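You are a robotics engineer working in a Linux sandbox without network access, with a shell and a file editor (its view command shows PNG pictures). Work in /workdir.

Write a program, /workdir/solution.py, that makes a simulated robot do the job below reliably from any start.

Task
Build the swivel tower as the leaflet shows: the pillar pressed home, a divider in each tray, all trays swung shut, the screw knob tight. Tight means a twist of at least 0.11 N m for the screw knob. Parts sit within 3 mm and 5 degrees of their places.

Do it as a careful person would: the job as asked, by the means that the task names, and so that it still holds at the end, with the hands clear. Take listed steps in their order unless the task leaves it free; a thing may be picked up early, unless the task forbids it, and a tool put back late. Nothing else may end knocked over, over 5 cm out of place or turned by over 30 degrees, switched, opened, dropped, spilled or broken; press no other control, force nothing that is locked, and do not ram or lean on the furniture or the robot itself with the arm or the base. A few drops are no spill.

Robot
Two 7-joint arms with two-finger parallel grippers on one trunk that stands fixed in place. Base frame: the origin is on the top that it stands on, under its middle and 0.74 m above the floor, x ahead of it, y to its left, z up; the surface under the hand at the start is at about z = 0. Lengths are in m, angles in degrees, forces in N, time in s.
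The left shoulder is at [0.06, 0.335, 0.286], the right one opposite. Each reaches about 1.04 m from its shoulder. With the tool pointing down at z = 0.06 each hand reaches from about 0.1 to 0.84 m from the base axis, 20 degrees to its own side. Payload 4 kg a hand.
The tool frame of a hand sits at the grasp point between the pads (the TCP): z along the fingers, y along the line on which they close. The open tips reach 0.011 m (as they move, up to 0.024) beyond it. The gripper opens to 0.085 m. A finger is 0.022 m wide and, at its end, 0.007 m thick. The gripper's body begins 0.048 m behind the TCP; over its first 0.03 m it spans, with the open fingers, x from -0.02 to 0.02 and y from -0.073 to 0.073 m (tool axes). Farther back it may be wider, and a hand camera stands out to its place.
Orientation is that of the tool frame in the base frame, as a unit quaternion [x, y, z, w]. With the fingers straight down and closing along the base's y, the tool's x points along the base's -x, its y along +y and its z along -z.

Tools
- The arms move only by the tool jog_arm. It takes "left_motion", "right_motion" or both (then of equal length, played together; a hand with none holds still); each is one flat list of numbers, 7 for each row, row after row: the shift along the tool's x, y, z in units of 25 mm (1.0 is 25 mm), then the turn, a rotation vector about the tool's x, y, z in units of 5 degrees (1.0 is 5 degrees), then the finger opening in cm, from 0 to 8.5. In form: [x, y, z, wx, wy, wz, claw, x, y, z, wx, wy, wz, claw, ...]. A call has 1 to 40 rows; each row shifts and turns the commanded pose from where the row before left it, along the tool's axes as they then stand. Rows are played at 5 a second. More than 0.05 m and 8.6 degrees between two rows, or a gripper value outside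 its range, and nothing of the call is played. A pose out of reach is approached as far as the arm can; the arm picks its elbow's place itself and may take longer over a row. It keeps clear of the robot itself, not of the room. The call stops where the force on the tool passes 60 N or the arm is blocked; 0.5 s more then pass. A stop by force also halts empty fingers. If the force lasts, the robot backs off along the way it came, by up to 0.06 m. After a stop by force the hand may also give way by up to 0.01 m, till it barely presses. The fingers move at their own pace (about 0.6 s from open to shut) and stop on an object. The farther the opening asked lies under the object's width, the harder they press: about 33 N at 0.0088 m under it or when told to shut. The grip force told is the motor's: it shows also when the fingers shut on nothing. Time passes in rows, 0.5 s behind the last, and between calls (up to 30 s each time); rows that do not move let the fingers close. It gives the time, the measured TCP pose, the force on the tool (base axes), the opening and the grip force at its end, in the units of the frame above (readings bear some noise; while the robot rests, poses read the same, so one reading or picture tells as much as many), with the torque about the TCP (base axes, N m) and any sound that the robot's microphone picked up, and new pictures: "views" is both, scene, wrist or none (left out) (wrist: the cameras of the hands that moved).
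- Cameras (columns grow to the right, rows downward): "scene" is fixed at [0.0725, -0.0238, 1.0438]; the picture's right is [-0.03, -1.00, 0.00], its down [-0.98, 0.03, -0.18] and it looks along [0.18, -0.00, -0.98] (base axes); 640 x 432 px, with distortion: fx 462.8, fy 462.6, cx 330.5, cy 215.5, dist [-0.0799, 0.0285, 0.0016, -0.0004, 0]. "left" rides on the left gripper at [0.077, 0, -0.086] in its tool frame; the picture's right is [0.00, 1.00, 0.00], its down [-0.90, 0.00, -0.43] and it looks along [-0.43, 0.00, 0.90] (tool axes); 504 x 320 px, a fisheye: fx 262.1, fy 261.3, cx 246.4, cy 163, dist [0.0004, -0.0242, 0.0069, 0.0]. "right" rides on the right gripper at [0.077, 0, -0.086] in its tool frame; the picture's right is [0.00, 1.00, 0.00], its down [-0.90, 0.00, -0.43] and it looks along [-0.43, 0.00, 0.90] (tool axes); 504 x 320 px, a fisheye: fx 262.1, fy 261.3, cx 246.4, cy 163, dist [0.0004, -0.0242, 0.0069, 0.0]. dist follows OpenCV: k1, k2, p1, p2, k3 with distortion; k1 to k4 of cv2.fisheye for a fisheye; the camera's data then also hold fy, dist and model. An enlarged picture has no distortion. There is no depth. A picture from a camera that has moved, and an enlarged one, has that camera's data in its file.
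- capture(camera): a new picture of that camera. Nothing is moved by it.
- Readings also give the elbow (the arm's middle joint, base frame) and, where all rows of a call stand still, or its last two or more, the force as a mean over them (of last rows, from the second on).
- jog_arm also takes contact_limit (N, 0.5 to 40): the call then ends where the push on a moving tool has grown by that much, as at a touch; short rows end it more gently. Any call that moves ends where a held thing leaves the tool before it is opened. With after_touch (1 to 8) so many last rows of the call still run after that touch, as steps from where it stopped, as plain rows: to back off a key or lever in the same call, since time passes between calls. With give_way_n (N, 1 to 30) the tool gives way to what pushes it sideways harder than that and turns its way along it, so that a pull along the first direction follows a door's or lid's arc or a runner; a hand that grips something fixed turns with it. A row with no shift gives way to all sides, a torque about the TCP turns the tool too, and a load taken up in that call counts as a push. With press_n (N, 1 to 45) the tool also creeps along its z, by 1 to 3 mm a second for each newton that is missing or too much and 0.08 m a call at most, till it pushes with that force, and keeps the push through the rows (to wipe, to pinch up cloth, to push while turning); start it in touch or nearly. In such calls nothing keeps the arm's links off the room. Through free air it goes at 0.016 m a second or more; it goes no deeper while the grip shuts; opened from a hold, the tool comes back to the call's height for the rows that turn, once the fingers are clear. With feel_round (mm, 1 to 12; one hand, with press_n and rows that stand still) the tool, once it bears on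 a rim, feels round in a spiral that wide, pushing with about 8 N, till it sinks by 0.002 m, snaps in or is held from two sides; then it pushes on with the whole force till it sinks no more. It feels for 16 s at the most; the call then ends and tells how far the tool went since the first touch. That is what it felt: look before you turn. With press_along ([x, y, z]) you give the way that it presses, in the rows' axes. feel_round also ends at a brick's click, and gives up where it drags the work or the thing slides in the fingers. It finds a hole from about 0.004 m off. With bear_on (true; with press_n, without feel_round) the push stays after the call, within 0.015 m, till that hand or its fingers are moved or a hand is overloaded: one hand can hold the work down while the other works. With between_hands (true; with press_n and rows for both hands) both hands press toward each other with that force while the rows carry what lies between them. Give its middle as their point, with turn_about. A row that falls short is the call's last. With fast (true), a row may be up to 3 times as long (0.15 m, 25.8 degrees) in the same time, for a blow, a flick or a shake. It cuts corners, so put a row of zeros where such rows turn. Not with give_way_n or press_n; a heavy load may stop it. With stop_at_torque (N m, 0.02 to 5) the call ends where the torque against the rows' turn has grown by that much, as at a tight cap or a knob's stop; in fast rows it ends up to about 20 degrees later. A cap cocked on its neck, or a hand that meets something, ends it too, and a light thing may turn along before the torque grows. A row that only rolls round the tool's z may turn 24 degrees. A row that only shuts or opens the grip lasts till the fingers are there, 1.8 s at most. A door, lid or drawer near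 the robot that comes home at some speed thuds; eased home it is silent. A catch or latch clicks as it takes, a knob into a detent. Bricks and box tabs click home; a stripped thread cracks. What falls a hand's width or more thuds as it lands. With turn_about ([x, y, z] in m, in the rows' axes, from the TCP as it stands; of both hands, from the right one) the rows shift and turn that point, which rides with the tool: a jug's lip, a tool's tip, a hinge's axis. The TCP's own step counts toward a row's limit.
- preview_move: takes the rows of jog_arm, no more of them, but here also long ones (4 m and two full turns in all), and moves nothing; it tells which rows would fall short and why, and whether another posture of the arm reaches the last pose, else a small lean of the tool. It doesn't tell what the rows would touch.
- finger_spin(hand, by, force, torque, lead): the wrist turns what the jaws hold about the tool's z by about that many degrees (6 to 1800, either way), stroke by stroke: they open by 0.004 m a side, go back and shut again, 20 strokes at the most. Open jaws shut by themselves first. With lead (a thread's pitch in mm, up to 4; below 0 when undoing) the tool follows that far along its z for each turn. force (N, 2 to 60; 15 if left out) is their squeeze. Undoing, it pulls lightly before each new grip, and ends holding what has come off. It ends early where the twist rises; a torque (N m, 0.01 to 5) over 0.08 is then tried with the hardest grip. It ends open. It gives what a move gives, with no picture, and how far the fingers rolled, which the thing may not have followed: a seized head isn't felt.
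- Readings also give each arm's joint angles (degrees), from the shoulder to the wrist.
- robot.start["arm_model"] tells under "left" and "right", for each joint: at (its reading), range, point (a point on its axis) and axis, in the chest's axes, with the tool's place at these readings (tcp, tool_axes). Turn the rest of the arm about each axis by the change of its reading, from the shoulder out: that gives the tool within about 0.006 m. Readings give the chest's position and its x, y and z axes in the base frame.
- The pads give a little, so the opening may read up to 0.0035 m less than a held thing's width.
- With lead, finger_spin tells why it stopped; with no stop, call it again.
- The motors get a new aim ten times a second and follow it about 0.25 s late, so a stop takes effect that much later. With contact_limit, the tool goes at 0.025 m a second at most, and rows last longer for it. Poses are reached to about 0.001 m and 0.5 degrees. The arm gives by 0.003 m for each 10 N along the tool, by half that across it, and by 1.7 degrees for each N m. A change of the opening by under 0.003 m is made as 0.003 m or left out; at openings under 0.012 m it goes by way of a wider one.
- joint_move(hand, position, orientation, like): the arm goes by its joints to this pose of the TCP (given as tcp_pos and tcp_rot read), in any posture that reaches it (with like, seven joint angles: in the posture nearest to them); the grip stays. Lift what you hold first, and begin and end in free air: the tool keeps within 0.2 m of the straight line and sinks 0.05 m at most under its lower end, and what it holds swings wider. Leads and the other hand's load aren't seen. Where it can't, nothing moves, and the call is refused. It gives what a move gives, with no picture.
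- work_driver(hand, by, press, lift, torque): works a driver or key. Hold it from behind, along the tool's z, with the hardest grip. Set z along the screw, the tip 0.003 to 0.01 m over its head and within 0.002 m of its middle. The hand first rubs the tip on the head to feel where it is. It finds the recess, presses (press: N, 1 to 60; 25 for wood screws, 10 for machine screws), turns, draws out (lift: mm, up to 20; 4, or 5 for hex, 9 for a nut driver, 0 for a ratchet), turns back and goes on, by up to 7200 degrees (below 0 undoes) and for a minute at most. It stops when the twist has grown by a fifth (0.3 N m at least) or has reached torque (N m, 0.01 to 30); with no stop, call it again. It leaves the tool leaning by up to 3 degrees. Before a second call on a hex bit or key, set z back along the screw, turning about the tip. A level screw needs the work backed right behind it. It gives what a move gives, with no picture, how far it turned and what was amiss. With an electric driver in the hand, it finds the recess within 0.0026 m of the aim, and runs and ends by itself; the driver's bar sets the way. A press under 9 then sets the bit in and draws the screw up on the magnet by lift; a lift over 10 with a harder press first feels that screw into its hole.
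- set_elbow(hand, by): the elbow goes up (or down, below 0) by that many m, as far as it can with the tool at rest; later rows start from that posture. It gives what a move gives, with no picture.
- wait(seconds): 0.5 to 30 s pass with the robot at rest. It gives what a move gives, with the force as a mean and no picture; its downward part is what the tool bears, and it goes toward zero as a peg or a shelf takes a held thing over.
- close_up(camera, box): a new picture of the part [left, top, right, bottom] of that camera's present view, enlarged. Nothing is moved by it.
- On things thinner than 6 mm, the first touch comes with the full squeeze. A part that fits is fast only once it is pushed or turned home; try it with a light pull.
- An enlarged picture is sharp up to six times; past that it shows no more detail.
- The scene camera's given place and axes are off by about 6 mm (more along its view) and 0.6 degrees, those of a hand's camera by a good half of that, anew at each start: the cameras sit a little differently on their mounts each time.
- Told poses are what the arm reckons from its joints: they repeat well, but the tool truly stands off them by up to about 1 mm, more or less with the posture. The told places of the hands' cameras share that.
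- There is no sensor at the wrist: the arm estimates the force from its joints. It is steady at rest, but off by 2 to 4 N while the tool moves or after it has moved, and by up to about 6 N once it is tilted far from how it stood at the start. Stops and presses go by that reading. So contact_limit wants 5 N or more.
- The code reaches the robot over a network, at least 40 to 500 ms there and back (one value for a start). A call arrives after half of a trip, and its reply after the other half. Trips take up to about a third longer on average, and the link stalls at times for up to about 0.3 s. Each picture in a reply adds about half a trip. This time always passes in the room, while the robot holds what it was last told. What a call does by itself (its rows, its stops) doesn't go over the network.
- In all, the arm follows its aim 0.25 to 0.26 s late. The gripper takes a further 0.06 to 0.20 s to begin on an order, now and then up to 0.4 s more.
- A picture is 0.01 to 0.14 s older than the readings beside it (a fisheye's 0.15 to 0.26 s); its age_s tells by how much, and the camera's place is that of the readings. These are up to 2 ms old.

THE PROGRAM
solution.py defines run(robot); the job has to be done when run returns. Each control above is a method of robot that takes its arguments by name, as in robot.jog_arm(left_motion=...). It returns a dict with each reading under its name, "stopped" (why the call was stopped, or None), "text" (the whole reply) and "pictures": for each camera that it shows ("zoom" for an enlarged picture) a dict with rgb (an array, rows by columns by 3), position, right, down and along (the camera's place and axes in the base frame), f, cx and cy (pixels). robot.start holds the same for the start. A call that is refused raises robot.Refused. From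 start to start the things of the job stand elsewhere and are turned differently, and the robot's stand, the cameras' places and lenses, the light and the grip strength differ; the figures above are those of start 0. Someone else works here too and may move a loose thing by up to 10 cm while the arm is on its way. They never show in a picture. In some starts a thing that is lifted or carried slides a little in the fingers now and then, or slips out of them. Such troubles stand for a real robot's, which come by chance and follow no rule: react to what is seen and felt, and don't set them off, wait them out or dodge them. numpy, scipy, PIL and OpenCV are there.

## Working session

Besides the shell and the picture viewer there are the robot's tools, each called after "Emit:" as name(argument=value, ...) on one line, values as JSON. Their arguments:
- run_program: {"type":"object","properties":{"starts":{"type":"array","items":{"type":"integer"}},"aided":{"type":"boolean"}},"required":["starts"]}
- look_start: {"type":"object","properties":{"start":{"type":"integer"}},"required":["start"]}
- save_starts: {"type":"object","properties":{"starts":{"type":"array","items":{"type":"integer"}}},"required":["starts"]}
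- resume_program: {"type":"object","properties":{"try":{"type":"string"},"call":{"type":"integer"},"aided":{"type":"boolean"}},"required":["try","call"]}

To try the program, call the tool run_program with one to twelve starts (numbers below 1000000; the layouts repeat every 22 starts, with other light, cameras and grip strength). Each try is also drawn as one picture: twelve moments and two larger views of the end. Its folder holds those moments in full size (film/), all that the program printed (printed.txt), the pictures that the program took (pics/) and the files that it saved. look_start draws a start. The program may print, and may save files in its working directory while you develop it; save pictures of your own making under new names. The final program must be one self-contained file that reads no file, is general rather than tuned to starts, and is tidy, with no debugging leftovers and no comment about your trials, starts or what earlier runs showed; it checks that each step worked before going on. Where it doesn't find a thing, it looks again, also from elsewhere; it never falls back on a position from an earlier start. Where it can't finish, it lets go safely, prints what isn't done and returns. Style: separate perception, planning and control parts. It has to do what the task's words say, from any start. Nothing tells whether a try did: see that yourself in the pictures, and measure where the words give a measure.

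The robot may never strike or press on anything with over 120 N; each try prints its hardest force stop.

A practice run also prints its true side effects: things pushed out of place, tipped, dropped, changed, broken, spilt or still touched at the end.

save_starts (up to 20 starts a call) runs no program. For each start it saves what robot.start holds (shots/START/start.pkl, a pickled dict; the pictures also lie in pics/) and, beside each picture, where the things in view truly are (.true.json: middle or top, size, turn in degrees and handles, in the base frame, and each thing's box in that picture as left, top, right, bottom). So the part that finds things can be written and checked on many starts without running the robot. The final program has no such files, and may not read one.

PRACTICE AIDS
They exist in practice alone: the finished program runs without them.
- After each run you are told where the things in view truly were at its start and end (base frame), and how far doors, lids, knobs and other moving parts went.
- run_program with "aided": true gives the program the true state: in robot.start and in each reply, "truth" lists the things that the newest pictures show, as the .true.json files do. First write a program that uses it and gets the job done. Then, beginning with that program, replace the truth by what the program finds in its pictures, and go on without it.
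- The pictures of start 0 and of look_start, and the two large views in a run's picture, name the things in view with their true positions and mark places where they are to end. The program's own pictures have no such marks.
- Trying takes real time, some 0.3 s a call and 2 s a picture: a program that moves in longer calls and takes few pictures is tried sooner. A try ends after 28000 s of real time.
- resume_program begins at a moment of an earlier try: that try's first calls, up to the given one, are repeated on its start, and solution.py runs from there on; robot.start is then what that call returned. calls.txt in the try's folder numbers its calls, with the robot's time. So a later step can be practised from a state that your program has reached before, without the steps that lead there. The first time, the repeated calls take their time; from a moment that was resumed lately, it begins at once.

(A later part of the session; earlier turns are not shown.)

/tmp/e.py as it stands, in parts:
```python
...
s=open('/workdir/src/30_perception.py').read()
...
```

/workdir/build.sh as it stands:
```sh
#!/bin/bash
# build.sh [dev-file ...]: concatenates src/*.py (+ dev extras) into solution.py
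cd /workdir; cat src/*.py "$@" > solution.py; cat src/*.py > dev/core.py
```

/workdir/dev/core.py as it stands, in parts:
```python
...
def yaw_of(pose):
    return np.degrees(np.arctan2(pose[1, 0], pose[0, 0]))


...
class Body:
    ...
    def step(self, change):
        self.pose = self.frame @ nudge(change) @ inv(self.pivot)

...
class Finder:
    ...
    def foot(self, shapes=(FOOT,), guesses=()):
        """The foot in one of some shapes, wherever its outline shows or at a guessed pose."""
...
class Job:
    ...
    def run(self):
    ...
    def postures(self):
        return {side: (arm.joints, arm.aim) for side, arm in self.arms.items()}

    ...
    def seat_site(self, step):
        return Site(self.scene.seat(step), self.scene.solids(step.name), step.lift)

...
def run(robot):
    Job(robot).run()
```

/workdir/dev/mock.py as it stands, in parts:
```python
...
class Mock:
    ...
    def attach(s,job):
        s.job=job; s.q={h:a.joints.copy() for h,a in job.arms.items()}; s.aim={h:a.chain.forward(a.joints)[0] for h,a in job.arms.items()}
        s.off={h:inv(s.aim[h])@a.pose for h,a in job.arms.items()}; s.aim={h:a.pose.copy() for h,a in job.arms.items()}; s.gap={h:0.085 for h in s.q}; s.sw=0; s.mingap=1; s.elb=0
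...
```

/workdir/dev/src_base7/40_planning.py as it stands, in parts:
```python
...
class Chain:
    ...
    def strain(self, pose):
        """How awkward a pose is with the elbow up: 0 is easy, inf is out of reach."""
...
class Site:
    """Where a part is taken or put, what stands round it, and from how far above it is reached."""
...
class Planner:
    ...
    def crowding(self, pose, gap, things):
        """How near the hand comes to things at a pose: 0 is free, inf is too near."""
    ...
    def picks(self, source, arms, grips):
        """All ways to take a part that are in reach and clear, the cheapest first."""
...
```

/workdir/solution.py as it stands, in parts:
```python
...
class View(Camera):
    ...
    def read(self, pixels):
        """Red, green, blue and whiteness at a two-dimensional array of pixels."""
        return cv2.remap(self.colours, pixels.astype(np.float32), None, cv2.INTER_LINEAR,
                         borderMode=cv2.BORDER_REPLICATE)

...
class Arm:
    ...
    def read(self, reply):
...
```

```bash
cd /workdir; sed -n 330,761p src/40_planning.py
```

```text
    def __add__(self, later):
        return Route(self.legs + later.legs, later.joints, np.vstack([self.balls, later.balls]))


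@dataclass
class Site:
    """Where a part is taken or put, what stands round it, and from how far above it is reached."""
    pose: np.ndarray
    things: list
    above: float
    crowding: dict = field(default_factory=dict)    # by the tool's pose
    visits: dict = field(default_factory=dict)      # by arm and grip


@dataclass
class Transfer:
    """A way to carry a part: which arm holds it how, and the pose that it is put to."""
    side: str
    grip: Grip
    target: np.ndarray
    cost: float
    balls: np.ndarray = None


def opposite(side):
    return "left" if side == "right" else "right"


def way_out(pose):
    """The steepest direction in which a part slides out between the pads."""
    return unit(np.array([0, 0, 1]) - pose[2, 1] * pose[:3, 1])


def robot_solids(chains):
    """The fixed parts of the robot: the arms' bases and the camera pole."""
    solids = [cylinder(55, (0, 80)), box((-110, 75), (-30, 30), (0, 125)),
              cylinder(20, (0, 1000)).moved(shift(0.02) @ turn_y(-13))]
    for chain in chains.values():
        solids += [cylinder(50, (0, 200)).moved(chain.base),
                   cylinder(72, (200, 350)).moved(chain.base)]
    return solids


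def bench_solids(bench, board):
    """What the arms keep out of, in the frame of the pillar's stand with the rack at -y.

    The leaflet leans behind stand and rack; while it has not been seen, that whole strip is
    barred.  A neighbour's things and leaflet lie beyond the rack, and walls close the bench at
    the back and at its other end, where one more leaflet leans.
    """
    def leaning(pose, span):
        return box((-5, 150), span, (0, 305)).moved(pose @ turn_y(27))

    solids = [leaning(BOARD_AT, (-830, -390)), box((-230, 60), (-700, -290), (0, 80)),
              cylinder(24, (0, 46), (-80, 345)), box((-250, 250), (430, 800), (0, 40)),
              box((290, 400), (-1500, 1500), (0, 2000)), box((-1000, 400), (800, 900), (0, 2000)),
              box((-1050, -600), (600, 800), (0, 270))]
    own = (leaning(levelled(board.pose), (-216, 216)) if board
           else leaning(bench @ BOARD_AT, (-240, 260)))
    return [own, *(solid.moved(bench) for solid in solids)]


def lookouts(near, spacing):
    """Places to search from, the nearest first: a grid over the bench, and one in its gaps."""
    steps = [step for step in itertools.product(range(-16, 17), repeat=2) if sum(step) % 2 == 0]
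    steps.sort(key=lambda step: norm(step) + 3 * (step[0] % 2))
    spots = near[:2, 3] + np.array(steps) * spacing / 2
    return [shift(x, y) for x, y in spots if 0.03 < x < 0.7 and abs(y) < 0.8]


class Planner:
    """Chooses arms, grips and routes that keep clear of everything known."""
    HOVER, HEADROOM, STANDOFF = 0.06, 0.21, 0.08
    TABLE = box((-2000, 2000), (-2000, 2000), (-100, 0))

    def __init__(self, chains):
        self.chains, self.robot, self.bench = chains, robot_solids(chains), []
        self.place, self.skins = shift(), {}
        self.shunned = []    # tool poses at which taking the present part has failed
        self.blamed = []     # the arm that was to carry it, for each try that failed
        self.neighbour = {side: cylinder(60, (200, 720)).moved(chains[opposite(side)].base)
                          for side in chains}

    def set_bench(self, pose, board):
        self.place, self.bench = pose, bench_solids(pose, board)

    def vantage(self, spot):
        """The point from which a hand looks down on a place, well off where the wall may be."""
        farthest = self.place[1, 3] + 0.65 if self.bench else 0.3
        return np.clip(spot[:3, 3], (0.22, -0.8, 0.32), (0.44, farthest, 0.32))

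    def skin(self, gap):
        """Points on the fingers and on the rest of the hand, closer together on thin parts."""
        if gap not in self.skins:
            self.skins[gap] = [np.vstack([solid.surface(0.007 if solid.half.min() < 0.01 else 0.012)
                                          for solid in solids(gap)])
                               for solids in (finger_solids, hand_solids)]
        return self.skins[gap]

    def crowding(self, pose, gap, things):
        """How near the hand comes to things at a pose: 0 is free, inf is too near."""
        fingers, hand = (place(pose, points) for points in self.skin(gap))
        balls = place(pose, HAND_BALLS[:, :3])

        def near(solids):
            return [s for s in solids if (s.distance(balls) - HAND_BALLS[:, 3]).min() < 0.045]

        things, fixed = near(things), near(self.robot + self.bench)
        spare = min(clearance(fingers, [*things, self.TABLE]) * 4 - 6 * MM,
                    clearance(hand, things) - 4 * MM, hand[:, 2].min() - 0.015,
                    clearance(np.vstack([fingers, hand]), fixed) - 8 * MM)
        return np.inf if spare < 0 else 1.5 * max(1 - spare / 0.012, 0) ** 2

    def sweep(self, side, poses, elbows):
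        """The balls that an arm sweeps, or None if it would meet the bench or the other arm."""
        balls = self.chains[side].balls(poses, np.array(elbows))
        links = balls[:-len(HAND_BALLS) * len(poses)]
        hit = any((solid.distance(links[:, :3]) < links[:, 3]).any() for solid in self.bench)
        hit |= (self.neighbour[side].distance(balls[:, :3]) < balls[:, 3] + 0.005).any()
        return None if hit else balls

    def trace(self, side, joints, poses):
        """The route along given poses, or None if the arm cannot follow them."""
        if not poses:
            return Route([], joints, np.empty((0, 4)))
        followed = self.chains[side].follow(joints, poses)
        balls = self.sweep(side, poses, followed[1]) if followed else None
        return None if balls is None else Route([(poses, None)], followed[0], balls)

    def route(self, side, joints, start, end, things, load=(), dip=0.0, fussy=False):
        """A route up, across and down, from whose end the tool can sink by `dip` and rise again.

        `load` holds points of a carried part in the tool frame.  A fussy route must leave the
        arm in a good posture.
        """
        body = np.vstack([HAND_BALLS, *(np.r_[point, 0] for point in load)])
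        fixed = [*self.bench, *self.robot, self.TABLE]

        def gaps(poses, solids):
            centres = np.stack([place(pose, body[:, :3]) for pose in poses])
            return np.array([(solid.distance(centres) - body[:, 3]).min() for solid in solids])

        allowed = gaps([start, end], fixed) - 4 * MM

        def clear(poses, margin):
            least = np.r_[np.minimum(allowed, margin), [margin] * len(things)]
            return (gaps(poses, fixed + things) > least).all()

        low = shift(z=-dip) @ end
        onward = climb(end, low) + climb(low, raised(end, self.HEADROOM if dip else 0))
        glides, spare = itertools.tee(self.glides(side, joints, start, end, clear))
        easy = (route for route in glides if self.chains[side].is_easy(route.joints))
        swings, high = self.swings(side, joints, start, end, clear), raised(end, self.HEADROOM)
        both = (first + then for first in self.glides(side, joints, start, high, clear)
                for then in self.swings(side, first.joints, high, end, clear))
        routes = itertools.chain(easy, swings, both, () if fussy else spare)
        return next((route for route in routes if self.trace(side, route.joints, onward)), None)

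    def glides(self, side, joints, start, end, clear):
        """The lowest clear routes in rows: a straight one, and one round the shoulder."""
        chain = self.chains[side]
        roll = 360 * round((chain.roll(end) - chain.roll(start) - yaw_of(inv(start) @ end)) / 360)
        for pivot in (None, chain.shoulder[:2]):
            for height in np.arange(min(start[2, 3], end[2, 3]), 0.45, 0.02):
                up, over = raised(start, height), raised(end, height)
                if clear([up, *glide(up, over, 0.02, 12, roll, pivot)], 0.015):
                    poses = (climb(start, up) + glide(up, over, extra_roll=roll, pivot=pivot)
                             + climb(over, end))
                    route = self.trace(side, joints, poses)
                    if route:
                        yield route
                    break

    def swings(self, side, joints, start, end, clear):
        """Clear routes that cross over by the joints, into the posture with the elbow up."""
        chain = self.chains[side]
        heights = np.arange(min(start[2, 3], end[2, 3]), 0.45, 0.03)
        for swivel in (0, 35, -35):
            for height in heights[heights > 0.11]:
                up, over = raised(start, height), raised(end, height)
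                goal = chain.natural(over, swivel)
                if goal is None or any(abs(goal - other).max() < 0.3 for other in chain.refused):
                    continue
                first = self.trace(side, joints, climb(start, up))
                last = first and self.trace(side, goal, climb(over, end))
                if not last:
                    continue
                poses, _, elbows = zip(*map(chain.forward, np.linspace(first.joints, goal, 24)))
                balls, path = self.sweep(side, poses, elbows), np.array(poses)[:, :3, 3]
                if (balls is not None and balls[:, 2].min() > 0.08 and clear(poses, 0.035)
                        and cdist(path, np.linspace(path[0], path[-1])).min(1).max() < 0.18
                        and path[:, 2].min() > height - 0.04):
                    yield first + Route([(over, goal)], goal, balls) + last
                    break

    def berths(self, side, start):
        """Poses at which an idle hand can wait, each with the room that its arm then takes."""
        chain, outward = self.chains[side], 1 if side == "left" else -1
        roll = np.clip(chain.roll(start), -120, 120)
        for out, angle in itertools.product((0.38, 0.5, 0.28), range(-20, 121, 20)):
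            pose = chain.upright(place(chain.base @ turn_z(outward * angle), (out, 0, 0.32)), roll)
            if clearance(place(pose, HAND_BALLS[:, :3]), self.bench) > 0.07:
                yield pose, chain.balls([pose], chain.elbow(pose)[None])

    def can_yield(self, side, joints, pose, wanted):
        """Whether an idle arm is, or could be put, out of the room that is wanted."""
        chain = self.chains[side]
        now = chain.balls([pose], chain.forward(joints)[2][None])
        return any(ball_gap(balls, wanted) > 0.015
                   for _, balls in itertools.chain([(pose, now)], self.berths(side, pose)))

    def parking(self, side, joints, start, things, wanted, taken):
        """A route out of the room that is `wanted`, which avoids the room that is `taken`."""
        chain = self.chains[side]
        berths = [(ball_gap(balls, wanted), pose) for pose, balls in self.berths(side, start)]
        route_to = functools.cache(lambda k: self.route(side, joints, start, berths[k][1], things))
        for margin, k in itertools.product((0.12, 0.06, 0.02, 0), range(len(berths))):
            gap, end = berths[k]
            route = gap > margin - 0.03 and route_to(k)
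            there = route and chain.balls([end], chain.forward(route.joints)[2][None])
            if route and ball_gap(there, wanted) > margin and ball_gap(route.balls, taken) > -0.01:
                return route
        return None

    def roll_range(self, side, joints, pose, gap, things):
        """The least and the greatest roll that the tool can take on the spot, and their room."""
        chain, ends, balls = self.chains[side], [], [np.empty((0, 4))]
        for way in (-1, 1):
            at, roll = joints, chain.roll(pose)
            while way * roll < 120:
                rolled = chain.upright(pose[:3, 3], roll + 8 * way)
                route = self.trace(side, at, [rolled])
                if not route or self.crowding(rolled, gap, things) == np.inf:
                    break
                at, roll = route.joints, roll + 8 * way
                balls.append(route.balls)
            ends.append(roll)
        return *ends, np.vstack(balls)

    def picks(self, source, arms, grips):
        """All ways to take a part that are in reach and clear, the cheapest first."""
        picks = []
        for (side, (_, now)), grip in itertools.product(arms.items(), grips):
            chain, pose = self.chains[side], source.pose @ grip.pose
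            if pose[2, 2] < -0.4:
                failed = sum(norm((pose - other)[:3, 3]) < 0.012
                             and abs(pose[:3, 1] @ other[:3, 1]) > 0.9 for other in self.shunned)
                cost = (grip.cost + 2 * failed + max(self.blamed.count(side) - 1, 0)
                        + self.effort(side, source, pose, grip.opening)
                        + abs(chain.roll(pose) - chain.roll(now)) / 600)
                picks += [Transfer(side, grip, None, cost)] * bool(cost < np.inf)
        return sorted(picks, key=lambda pick: pick.cost)

    def choices(self, kind, source, target, picks):
        """The transfers that begin with some picks and end clear, the cheapest first."""
        choices = []
        for pick, angle in itertools.product(picks, kind.turns):
            chain, grip, part = self.chains[pick.side], pick.grip, target.pose @ turn_z(angle)
            cost = pick.cost + self.effort(pick.side, target, part @ grip.pose, grip.opening)
            if cost < np.inf:
                roll = chain.roll(part @ grip.pose) - chain.roll(source.pose @ grip.pose)
                choices.append(Transfer(pick.side, grip, part, cost + abs(roll) / 600))
        return sorted(choices, key=lambda choice: choice.cost)

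    def effort(self, side, site, pose, opening):
        """How hard it is for an arm to work at a pose: 0 is easy, inf is impossible."""
        chain = self.chains[side]
        strain, room = chain.strain(pose), self.neighbour[side].distance(chain.wrist(pose))
        if strain == np.inf or room < 0.06:
            return np.inf
        strain += max((0.16 - room) / 0.05, 0) ** 2
        key = tuple(np.rint(pose[:3].ravel() * 1000).astype(int))
        if key not in site.crowding:
            site.crowding[key] = self.crowding(pose, opening, site.things)
        return strain + site.crowding[key]

    def visit(self, side, joints, start, site, low, load=()):
        """The route to a site, down to a pose there and up again, or None."""
        high = shift(z=site.above) @ low
        over = self.route(side, joints, start, high, site.things, load, site.above, True)
        dip = over and self.trace(side, over.joints, climb(high, low) + climb(low, high))
        return dip and over + dip

    def rehearse(self, kind, source, target, choice, arms):
        """Whether the arm can make a transfer from where it is; notes the room that it needs."""
        side, grip, pick = choice.side, choice.grip, source.pose @ choice.grip.pose
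        if (side, grip) not in source.visits:
            source.visits[side, grip] = self.visit(side, *arms[side], source, pick)
        route = source.visits[side, grip]
        if route and target:
            start = shift(z=source.above) @ pick
            load = place(inv(grip.pose), kind.shape.skin())
            then = self.visit(side, route.joints, start, target, choice.target @ grip.pose, load)
            route = then and route + then
        choice.balls, other = route and route.balls, opposite(side)
        return bool(route) and self.can_yield(other, *arms[other], route.balls)

    def transfer(self, kind, source, target, arms, picks):
        """The cheapest transfer that an arm can follow, or None; with no target, a mere pick."""
        tried = []
        for choice in self.choices(kind, source, target, picks) if target else picks:
            pick = source.pose @ choice.grip.pose
            alike = sum(side == choice.side and norm(pose - pick) < 0.3 for side, pose in tried)
            if alike < 2 and len(tried) < 16:
                if self.rehearse(kind, source, target, choice, arms):
                    return choice
                tried.append((choice.side, pick))
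        return None

    def free_spots(self, shape, things):
        """A few places on the table with room for a part, as near to both arms as can be."""
        radius = norm(shape.skin()[:, :2], axis=1).max() / MM
        disc = np.vstack([arc((radius + 8) * share, 2, spacing=8) for share in (1, 0.7, 0.35)])

        def ease(spot):
            return sum(min(chain.strain(chain.upright(place(spot, (0, 0, 0.03)), 0)), 3)
                       for chain in self.chains.values())

        def room(spot):
            return clearance(place(spot, disc[:, :3]), things + self.robot + self.bench)

        spots = [self.place @ shift(x, y) for x in np.arange(-0.39, -0.02, 0.03)
                 for y in np.arange(-0.23, 0.36, 0.03)]
        chosen = []
        for spot in sorted(spots, key=lambda spot: ease(spot) - 5 * min(room(spot), 0.04)):
            if len(chosen) < 6 and room(spot) > 0 and all(apart(spot, s) > 0.07 for s in chosen):
                chosen.append(spot)
        return chosen

    def stops(self, kind, things, target, arms):
        """Where a part may be stood on its way to a target, each with the cost of going on."""
        stops = []
        for spot in self.free_spots(kind.shape, things):
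            for angle in (0,) if kind.turns == ANY_TURN else np.arange(4) * 90 / len(kind.turns):
                stop = Site(spot @ turn_z(angle), things, self.HOVER)
                onward = self.choices(kind, stop, target, self.picks(stop, arms, kind.grips))
                stops.append((onward[0].cost if onward else 100, stop))
        return sorted(stops, key=lambda stop: stop[0])

    def relay(self, kind, source, stops, arms, picks):
        """The cheapest transfer to one of some stops, and its cost with that of going on."""
        ways = [(choice.cost + onward, stop) for onward, stop in stops
                for choice in self.choices(kind, source, stop, picks)[:1]]
        for cost, stop in sorted(ways, key=lambda way: way[0])[:8]:
            choice = self.transfer(kind, source, stop, arms, picks)
            if choice:
                return cost, choice
        return np.inf, None

    def landings(self, kind, side, grip, stops):
        """The poses at which an arm can stand a part that it holds, the best first."""
        costs = [(onward + self.effort(side, stop, pose @ grip.pose, grip.opening), pose)
                 for onward, stop in stops for pose in (stop.pose @ turn_z(a) for a in kind.turns)]
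        return [pose for cost, pose in sorted(costs, key=lambda way: way[0]) if cost < 100]

    def layings(self, kind, side, grip, things):
        """The poses at which an arm that points straight down can lay down a part that it holds."""
        height = max(place(inv(grip.pose), kind.shape.skin())[:, 2].max(), finger_reach(grip.width))
        return [self.chains[side].upright(place(spot, (0, 0, height)), roll) @ inv(grip.pose)
                for spot in self.free_spots(kind.shape, things) for roll in (0, 90, -90)]

    def can_share(self, first, second):
        """Whether two hands keep clear of each other in their grips on one part."""
        if first.pose[:3, 2] @ second.pose[:3, 2] > 0.55:
            return False
        for still, moving in ((first, second), (second, first)):
            solids = [solid.moved(inv(moving.pose) @ still.pose)
                      for solid in finger_solids(still.width) + hand_solids(still.width)]
            for gap, back in ((moving.width, 0), (moving.opening, 0), (moving.opening, 0.02)):
                if clearance(np.vstack(self.skin(gap)) - [0, 0, back], solids) < 4 * MM:
                    return False
        return True

    def takeovers(self, kind, side, held, stops):
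        """Grips for the other arm on a held part: first those in which it can stand the part,
        then those from which it can hand it back in such a grip, then any that lean less."""
        grips = sorted(kind.grips + kind.spare, key=lambda grip: grip.cost + grip.lean / 100)

        @functools.cache
        def stands(side, grip):
            return grip.lean < 60 and any(
                onward < 100 and self.chains[side].strain(stop.pose @ turn_z(angle) @ grip.pose) < 2
                for onward, stop in stops for angle in kind.turns[::2])

        def returns(grip):
            return any(stands(side, other) and self.can_share(grip, other) for other in grips[:150])

        for suits in (lambda grip: stands(opposite(side), grip), returns,
                      lambda grip: grip.lean < held.lean - 30):
            yield from (grip for grip in grips if self.can_share(held, grip) and suits(grip))

    def meetings(self, side, held, taken, things):
        """The poses of a part at which the other arm can take it over, each with its cost."""
        across = unit(held.pose[:3, 2] - taken.pose[:3, 2]) * (-1 if side == "left" else 1)
        frame = shift(*held.pose[:3, 3])
        frame[:3, :3] = Rotation.align_vectors([across], [[0, 1, 0]])[0].as_matrix()
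        hands, found = ((side, held), (opposite(side), taken)), []
        middle = np.clip(self.place[1, 3], -0.3, 0.3)
        for roll, pitch in itertools.product(range(-45, 46, 15), range(0, 360, 20)):
            attitude = turn_x(roll) @ turn_y(pitch) @ inv(frame)
            if max((attitude @ grip.pose)[2, 2] for _, grip in hands) > 0.05:
                continue
            for x, y, yaw in itertools.product((0.26, 0.36), (0, middle / 2, middle), (0, 30, -30)):
                pose = shift(x, y, 0.23) @ turn_z(yaw) @ attitude
                cost = sum(self.chains[arm].strain(pose @ grip.pose) for arm, grip in hands)
                found.append((cost + 3 * abs(y - middle) + abs(roll) / 90 + abs(yaw) / 90, pose))
        site = Site(shift(), things, 0)
        found = [(cost + sum(self.effort(arm, site, pose @ grip.pose, grip.opening)
                             for arm, grip in hands), pose)
                 for cost, pose in sorted(found, key=lambda way: way[0])[:12]]
        return [way for way in found if way[0] < 12]

    def handover(self, kind, side, held, stops, arms, things):
        """How the other arm can take over a held part, or None."""
        taker, ways = opposite(side), []
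        for grip in itertools.islice(self.takeovers(kind, side, held, stops), 40):
            ways += [Transfer(taker, grip, pose, cost + grip.cost)
                     for cost, pose in self.meetings(side, held, grip, things)[:3]]
            if len(ways) > 15:
                break
        load = place(inv(held.pose), kind.shape.skin())
        for way in sorted(ways, key=lambda way: way.cost):
            giving, taking = way.target @ held.pose, way.target @ way.grip.pose
            out, ready = (pose @ shift(z=-self.STANDOFF) for pose in (giving, taking))
            first = self.route(side, *arms[side], giving, things, load)
            held_out = hand_at(giving, held.width) + Body(kind.shape, way.target).solids()
            second = first and self.route(taker, *arms[taker], ready, things + held_out)
            if (second and self.trace(taker, second.joints, glide(ready, taking))
                    and self.trace(side, first.joints, glide(giving, out))):
                return way
        return None
```

```bash
cd /workdir/dev; cat > fz2.py <<'E'
import fuzz; from fuzz import *
class G(FJob):
    def plan(s,step):
        if step.name=='knob':
            kind, planner, arms, seat = step.kind, s.planner, s.postures(), s.seat_site(step)
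            pose=s.scene.loose['knob'].pose
            print('foot',s.scene.foot[:3,3].round(3),yaw_of(s.scene.foot),'knob',pose[:3,3].round(3),'stand',s.scene.fixed['stand'].pose[:3,3].round(3))
            source=Site(pose,seat.things,planner.HOVER)
            p=planner.picks(source,arms,kind.grips); print('picks',len(p),len(kind.grips),len(kind.spare))
            p2=planner.picks(source,arms,kind.grips+kind.spare); print('picks+spare',len(p2))
            for g in (kind.grips+kind.spare):
                P=pose@g.pose
                print(round(g.lean),round(yaw_of(P)),planner.crowding(P,g.opening,seat.things),[round(float(c.strain(P)),1) for c in planner.chains.values()],end=' | ')
            print()
            raise SystemExit
        return super().plan(step)
for seed in eval(sys.argv[1]):
    n=seed%20; m=Mock(n); j=G(m); j.n=n; j.m=None; j.rng=np.random.default_rng(seed); m.attach(j)
    core.print=lambda *a: None
    try: j.run()
    except SystemExit: pass
E
(OMP_NUM_THREADS=1 python3 fz2.py "[446]" > /tmp/a.txt 2>&1 &  OMP_NUM_THREADS=1 python3 fz2.py "[448]" > /tmp/b.txt 2>&1; wait); cut -c1-1500 /tmp/a.txt /tmp/b.txt; grep -n "KNOB_KIND\|def knob_grips\|TURNING_GRIP" ../src/40_planning.py
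```

```text
foot [0.27  0.261 0.   ] -93.8198797697699 knob [0.185 0.309 0.   ] stand [0.475 0.17  0.   ]
picks 0 24 360
picks+spare 0
0 174 inf [inf, 0.0] | 0 -6 inf [inf, 0.0] | 0 -171 inf [inf, 0.0] | 0 9 inf [inf, 0.0] | 0 -156 inf [inf, 0.0] | 0 24 inf [inf, 0.0] | 0 -141 inf [inf, 0.0] | 0 39 inf [inf, 0.0] | 0 -126 inf [inf, 0.3] | 0 54 inf [inf, 0.0] | 0 -111 inf [inf, 1.4] | 0 69 inf [inf, 0.0] | 0 -96 inf [inf, 2.0] | 0 84 inf [inf, 0.0] | 0 -81 inf [inf, 0.7] | 0 99 inf [inf, 0.0] | 0 -66 inf [inf, 0.0] | 0 114 inf [inf, 0.0] | 0 -51 inf [inf, 0.0] | 0 129 inf [inf, 0.0] | 0 -36 inf [inf, 0.0] | 0 144 inf [inf, 0.0] | 0 -21 inf [inf, 0.0] | 0 159 inf [inf, 0.0] | 18 174 inf [inf, 0.0] | 18 -6 inf [inf, 0.0] | 18 -171 inf [inf, 0.5] | 18 9 inf [inf, 0.5] | 18 -156 inf [inf, 1.3] | 18 24 inf [inf, 1.3] | 18 -141 inf [inf, inf] | 18 39 inf [inf, inf] | 18 -126 inf [inf, inf] | 18 54 inf [inf, inf] | 18 -111 inf [inf, inf] | 18 69 inf [inf, inf] | 18 -96 inf [inf, inf] | 18 84 inf [inf, inf] | 18 -81 inf [inf, inf] | 18 99 inf [inf, inf] | 18 -66 inf [inf, inf] | 18 114 inf [inf, inf] | 18 -51 inf [inf, inf] | 18 129 inf [inf, inf] | 18 -36 inf [inf, 0.8] | 18 144 inf [inf, 0.8] | 18 -21 inf [inf, 0.2] | 18 159 inf [inf, 0.2] | 18 -6 inf [inf, 0.0] | 18 174 inf [inf, 0.0] | 18 9 inf [inf, 0.0] | 18 -171 inf [inf, 0.0] | 18 24 inf [inf, 0.0] | 18 -156 inf [inf, 0.0] | 18 39 inf [inf, 0.0] | 18 -141 inf [inf, 0.0] | 18 54 inf [inf, 0.0] | 18 -126 inf [inf, 0.0] | 18 69 inf [inf, 0.1] | 18 -111 inf [inf, 0.8] | 18 84 inf [inf, 0.1] | 18 -96 inf [inf, 1.7] | 18 99 inf [inf, 0.0] | 18 -81 inf [inf, 0.1] | 
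foot [ 0.123 -0.155  0.   ] 3.082878470933948 knob [ 0.637 -0.363  0.   ] stand [ 0.475 -0.13   0.   ]
picks 0 24 360
picks+spare 3
0 180 inf [inf, 2.2] | 0 0 inf [inf, 0.0] | 0 -165 inf [inf, 0.8] | 0 15 inf [inf, 0.0] | 0 -150 inf [inf, 0.1] | 0 30 inf [inf, 0.0] | 0 -135 inf [inf, 0.0] | 0 45 inf [inf, 0.0] | 0 -120 inf [inf, 0.0] | 0 60 inf [inf, 0.0] | 0 -105 inf [inf, 0.0] | 0 75 inf [inf, 0.0] | 0 -90 inf [inf, 0.0] | 0 90 inf [inf, 0.0] | 0 -75 inf [inf, 0.0] | 0 105 inf [inf, 0.0] | 0 -60 inf [inf, 0.0] | 0 120 inf [inf, 0.0] | 0 -45 inf [inf, 0.0] | 0 135 inf [inf, 0.0] | 0 -30 inf [inf, 0.0] | 0 150 inf [inf, 0.3] | 0 -15 inf [inf, 0.0] | 0 165 inf [inf, 1.2] | 18 180 inf [inf, 2.4] | 18 0 inf [inf, 0.1] | 18 -165 inf [inf, 1.2] | 18 15 inf [inf, 0.1] | 18 -150 inf [inf, 0.3] | 18 30 inf [inf, 0.0] | 18 -135 inf [inf, 0.0] | 18 45 inf [inf, 0.0] | 18 -120 inf [inf, 0.0] | 18 60 inf [inf, 0.0] | 18 -105 inf [inf, 0.0] | 18 75 inf [inf, 0.0] | 18 -90 inf [inf, 0.0] | 18 90 inf [inf, 0.0] | 18 -75 inf [inf, 0.0] | 18 105 inf [inf, 0.0] | 18 -60 inf [inf, 0.0] | 18 120 inf [inf, 0.0] | 18 -45 inf [inf, 0.0] | 18 135 inf [inf, 0.0] | 18 -30 inf [inf, 0.4] | 18 150 inf [inf, 0.4] | 18 -15 inf [inf, 1.0] | 18 165 inf [inf, 1.2] | 18 0 inf [inf, 1.2] | 18 180 inf [inf, 3.0] | 18 15 inf [inf, 0.8] | 18 -165 inf [inf, 0.8] | 18 30 inf [inf, 0.2] | 18 -150 inf [inf, 0.2] | 18 45 inf [inf, 0.0] | 18 -135 1.0486915696884243 [inf, 0.0] | 18 60 inf [inf, 0.0] | 18 -120 inf [inf, 0.0] | 18 75 inf [inf, 0.0] | 18 -105 inf [inf, 0.0] | 18 90 inf [inf, 0.0] | 18 -90 inf [inf, 0.0] | 18 105 inf [inf, 0.0] | 18 -75
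130:KNOB_KIND = Kind(
135:TURNING_GRIP = KNOB_KIND.grips[0]
147:                    Step("knob", KNOB_KIND, ROD @ shift(z=THREAD_START), STUD_TOP)]
```

```bash
cd /workdir; ./build.sh; wc -l solution.py; grep -n "open(\|pickle\|imwrite\|\.save(\|truth\|LIMIT\|import " solution.py; sed -n 1,30p solution.py; python3 -c "import ast;ast.parse(open('solution.py').read())"; python3 -m pyflakes solution.py 2>/dev/null
```

```text
3037 solution.py
7:import colorsys
8:import contextlib
9:import functools
10:import itertools
11:import operator
12:from dataclasses import dataclass, field, replace
14:import cv2
15:import numpy as np
16:from scipy.spatial.distance import cdist
17:from scipy.spatial.transform import Rotation
"""Builds the swivel tower: pillar, five trays with a divider each, lid and screw knob.

The file has five parts: geometry, the shapes of the parts and of the hand, perception
(outlines fitted to pictures), planning (grips and arm routes), control (the robot's calls),
and then the job that ties them together.  Lengths are in metres and angles in degrees.
"""
import colorsys
import contextlib
import functools
import itertools
import operator
from dataclasses import dataclass, field, replace

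import cv2
import numpy as np
from scipy.spatial.distance import cdist
from scipy.spatial.transform import Rotation

MM = 0.001


class Trouble(Exception):
    """A step did not work; the message says how."""


class Defeat(Exception):
    """The job cannot be finished; the message says why."""


# ======================================================================================
```

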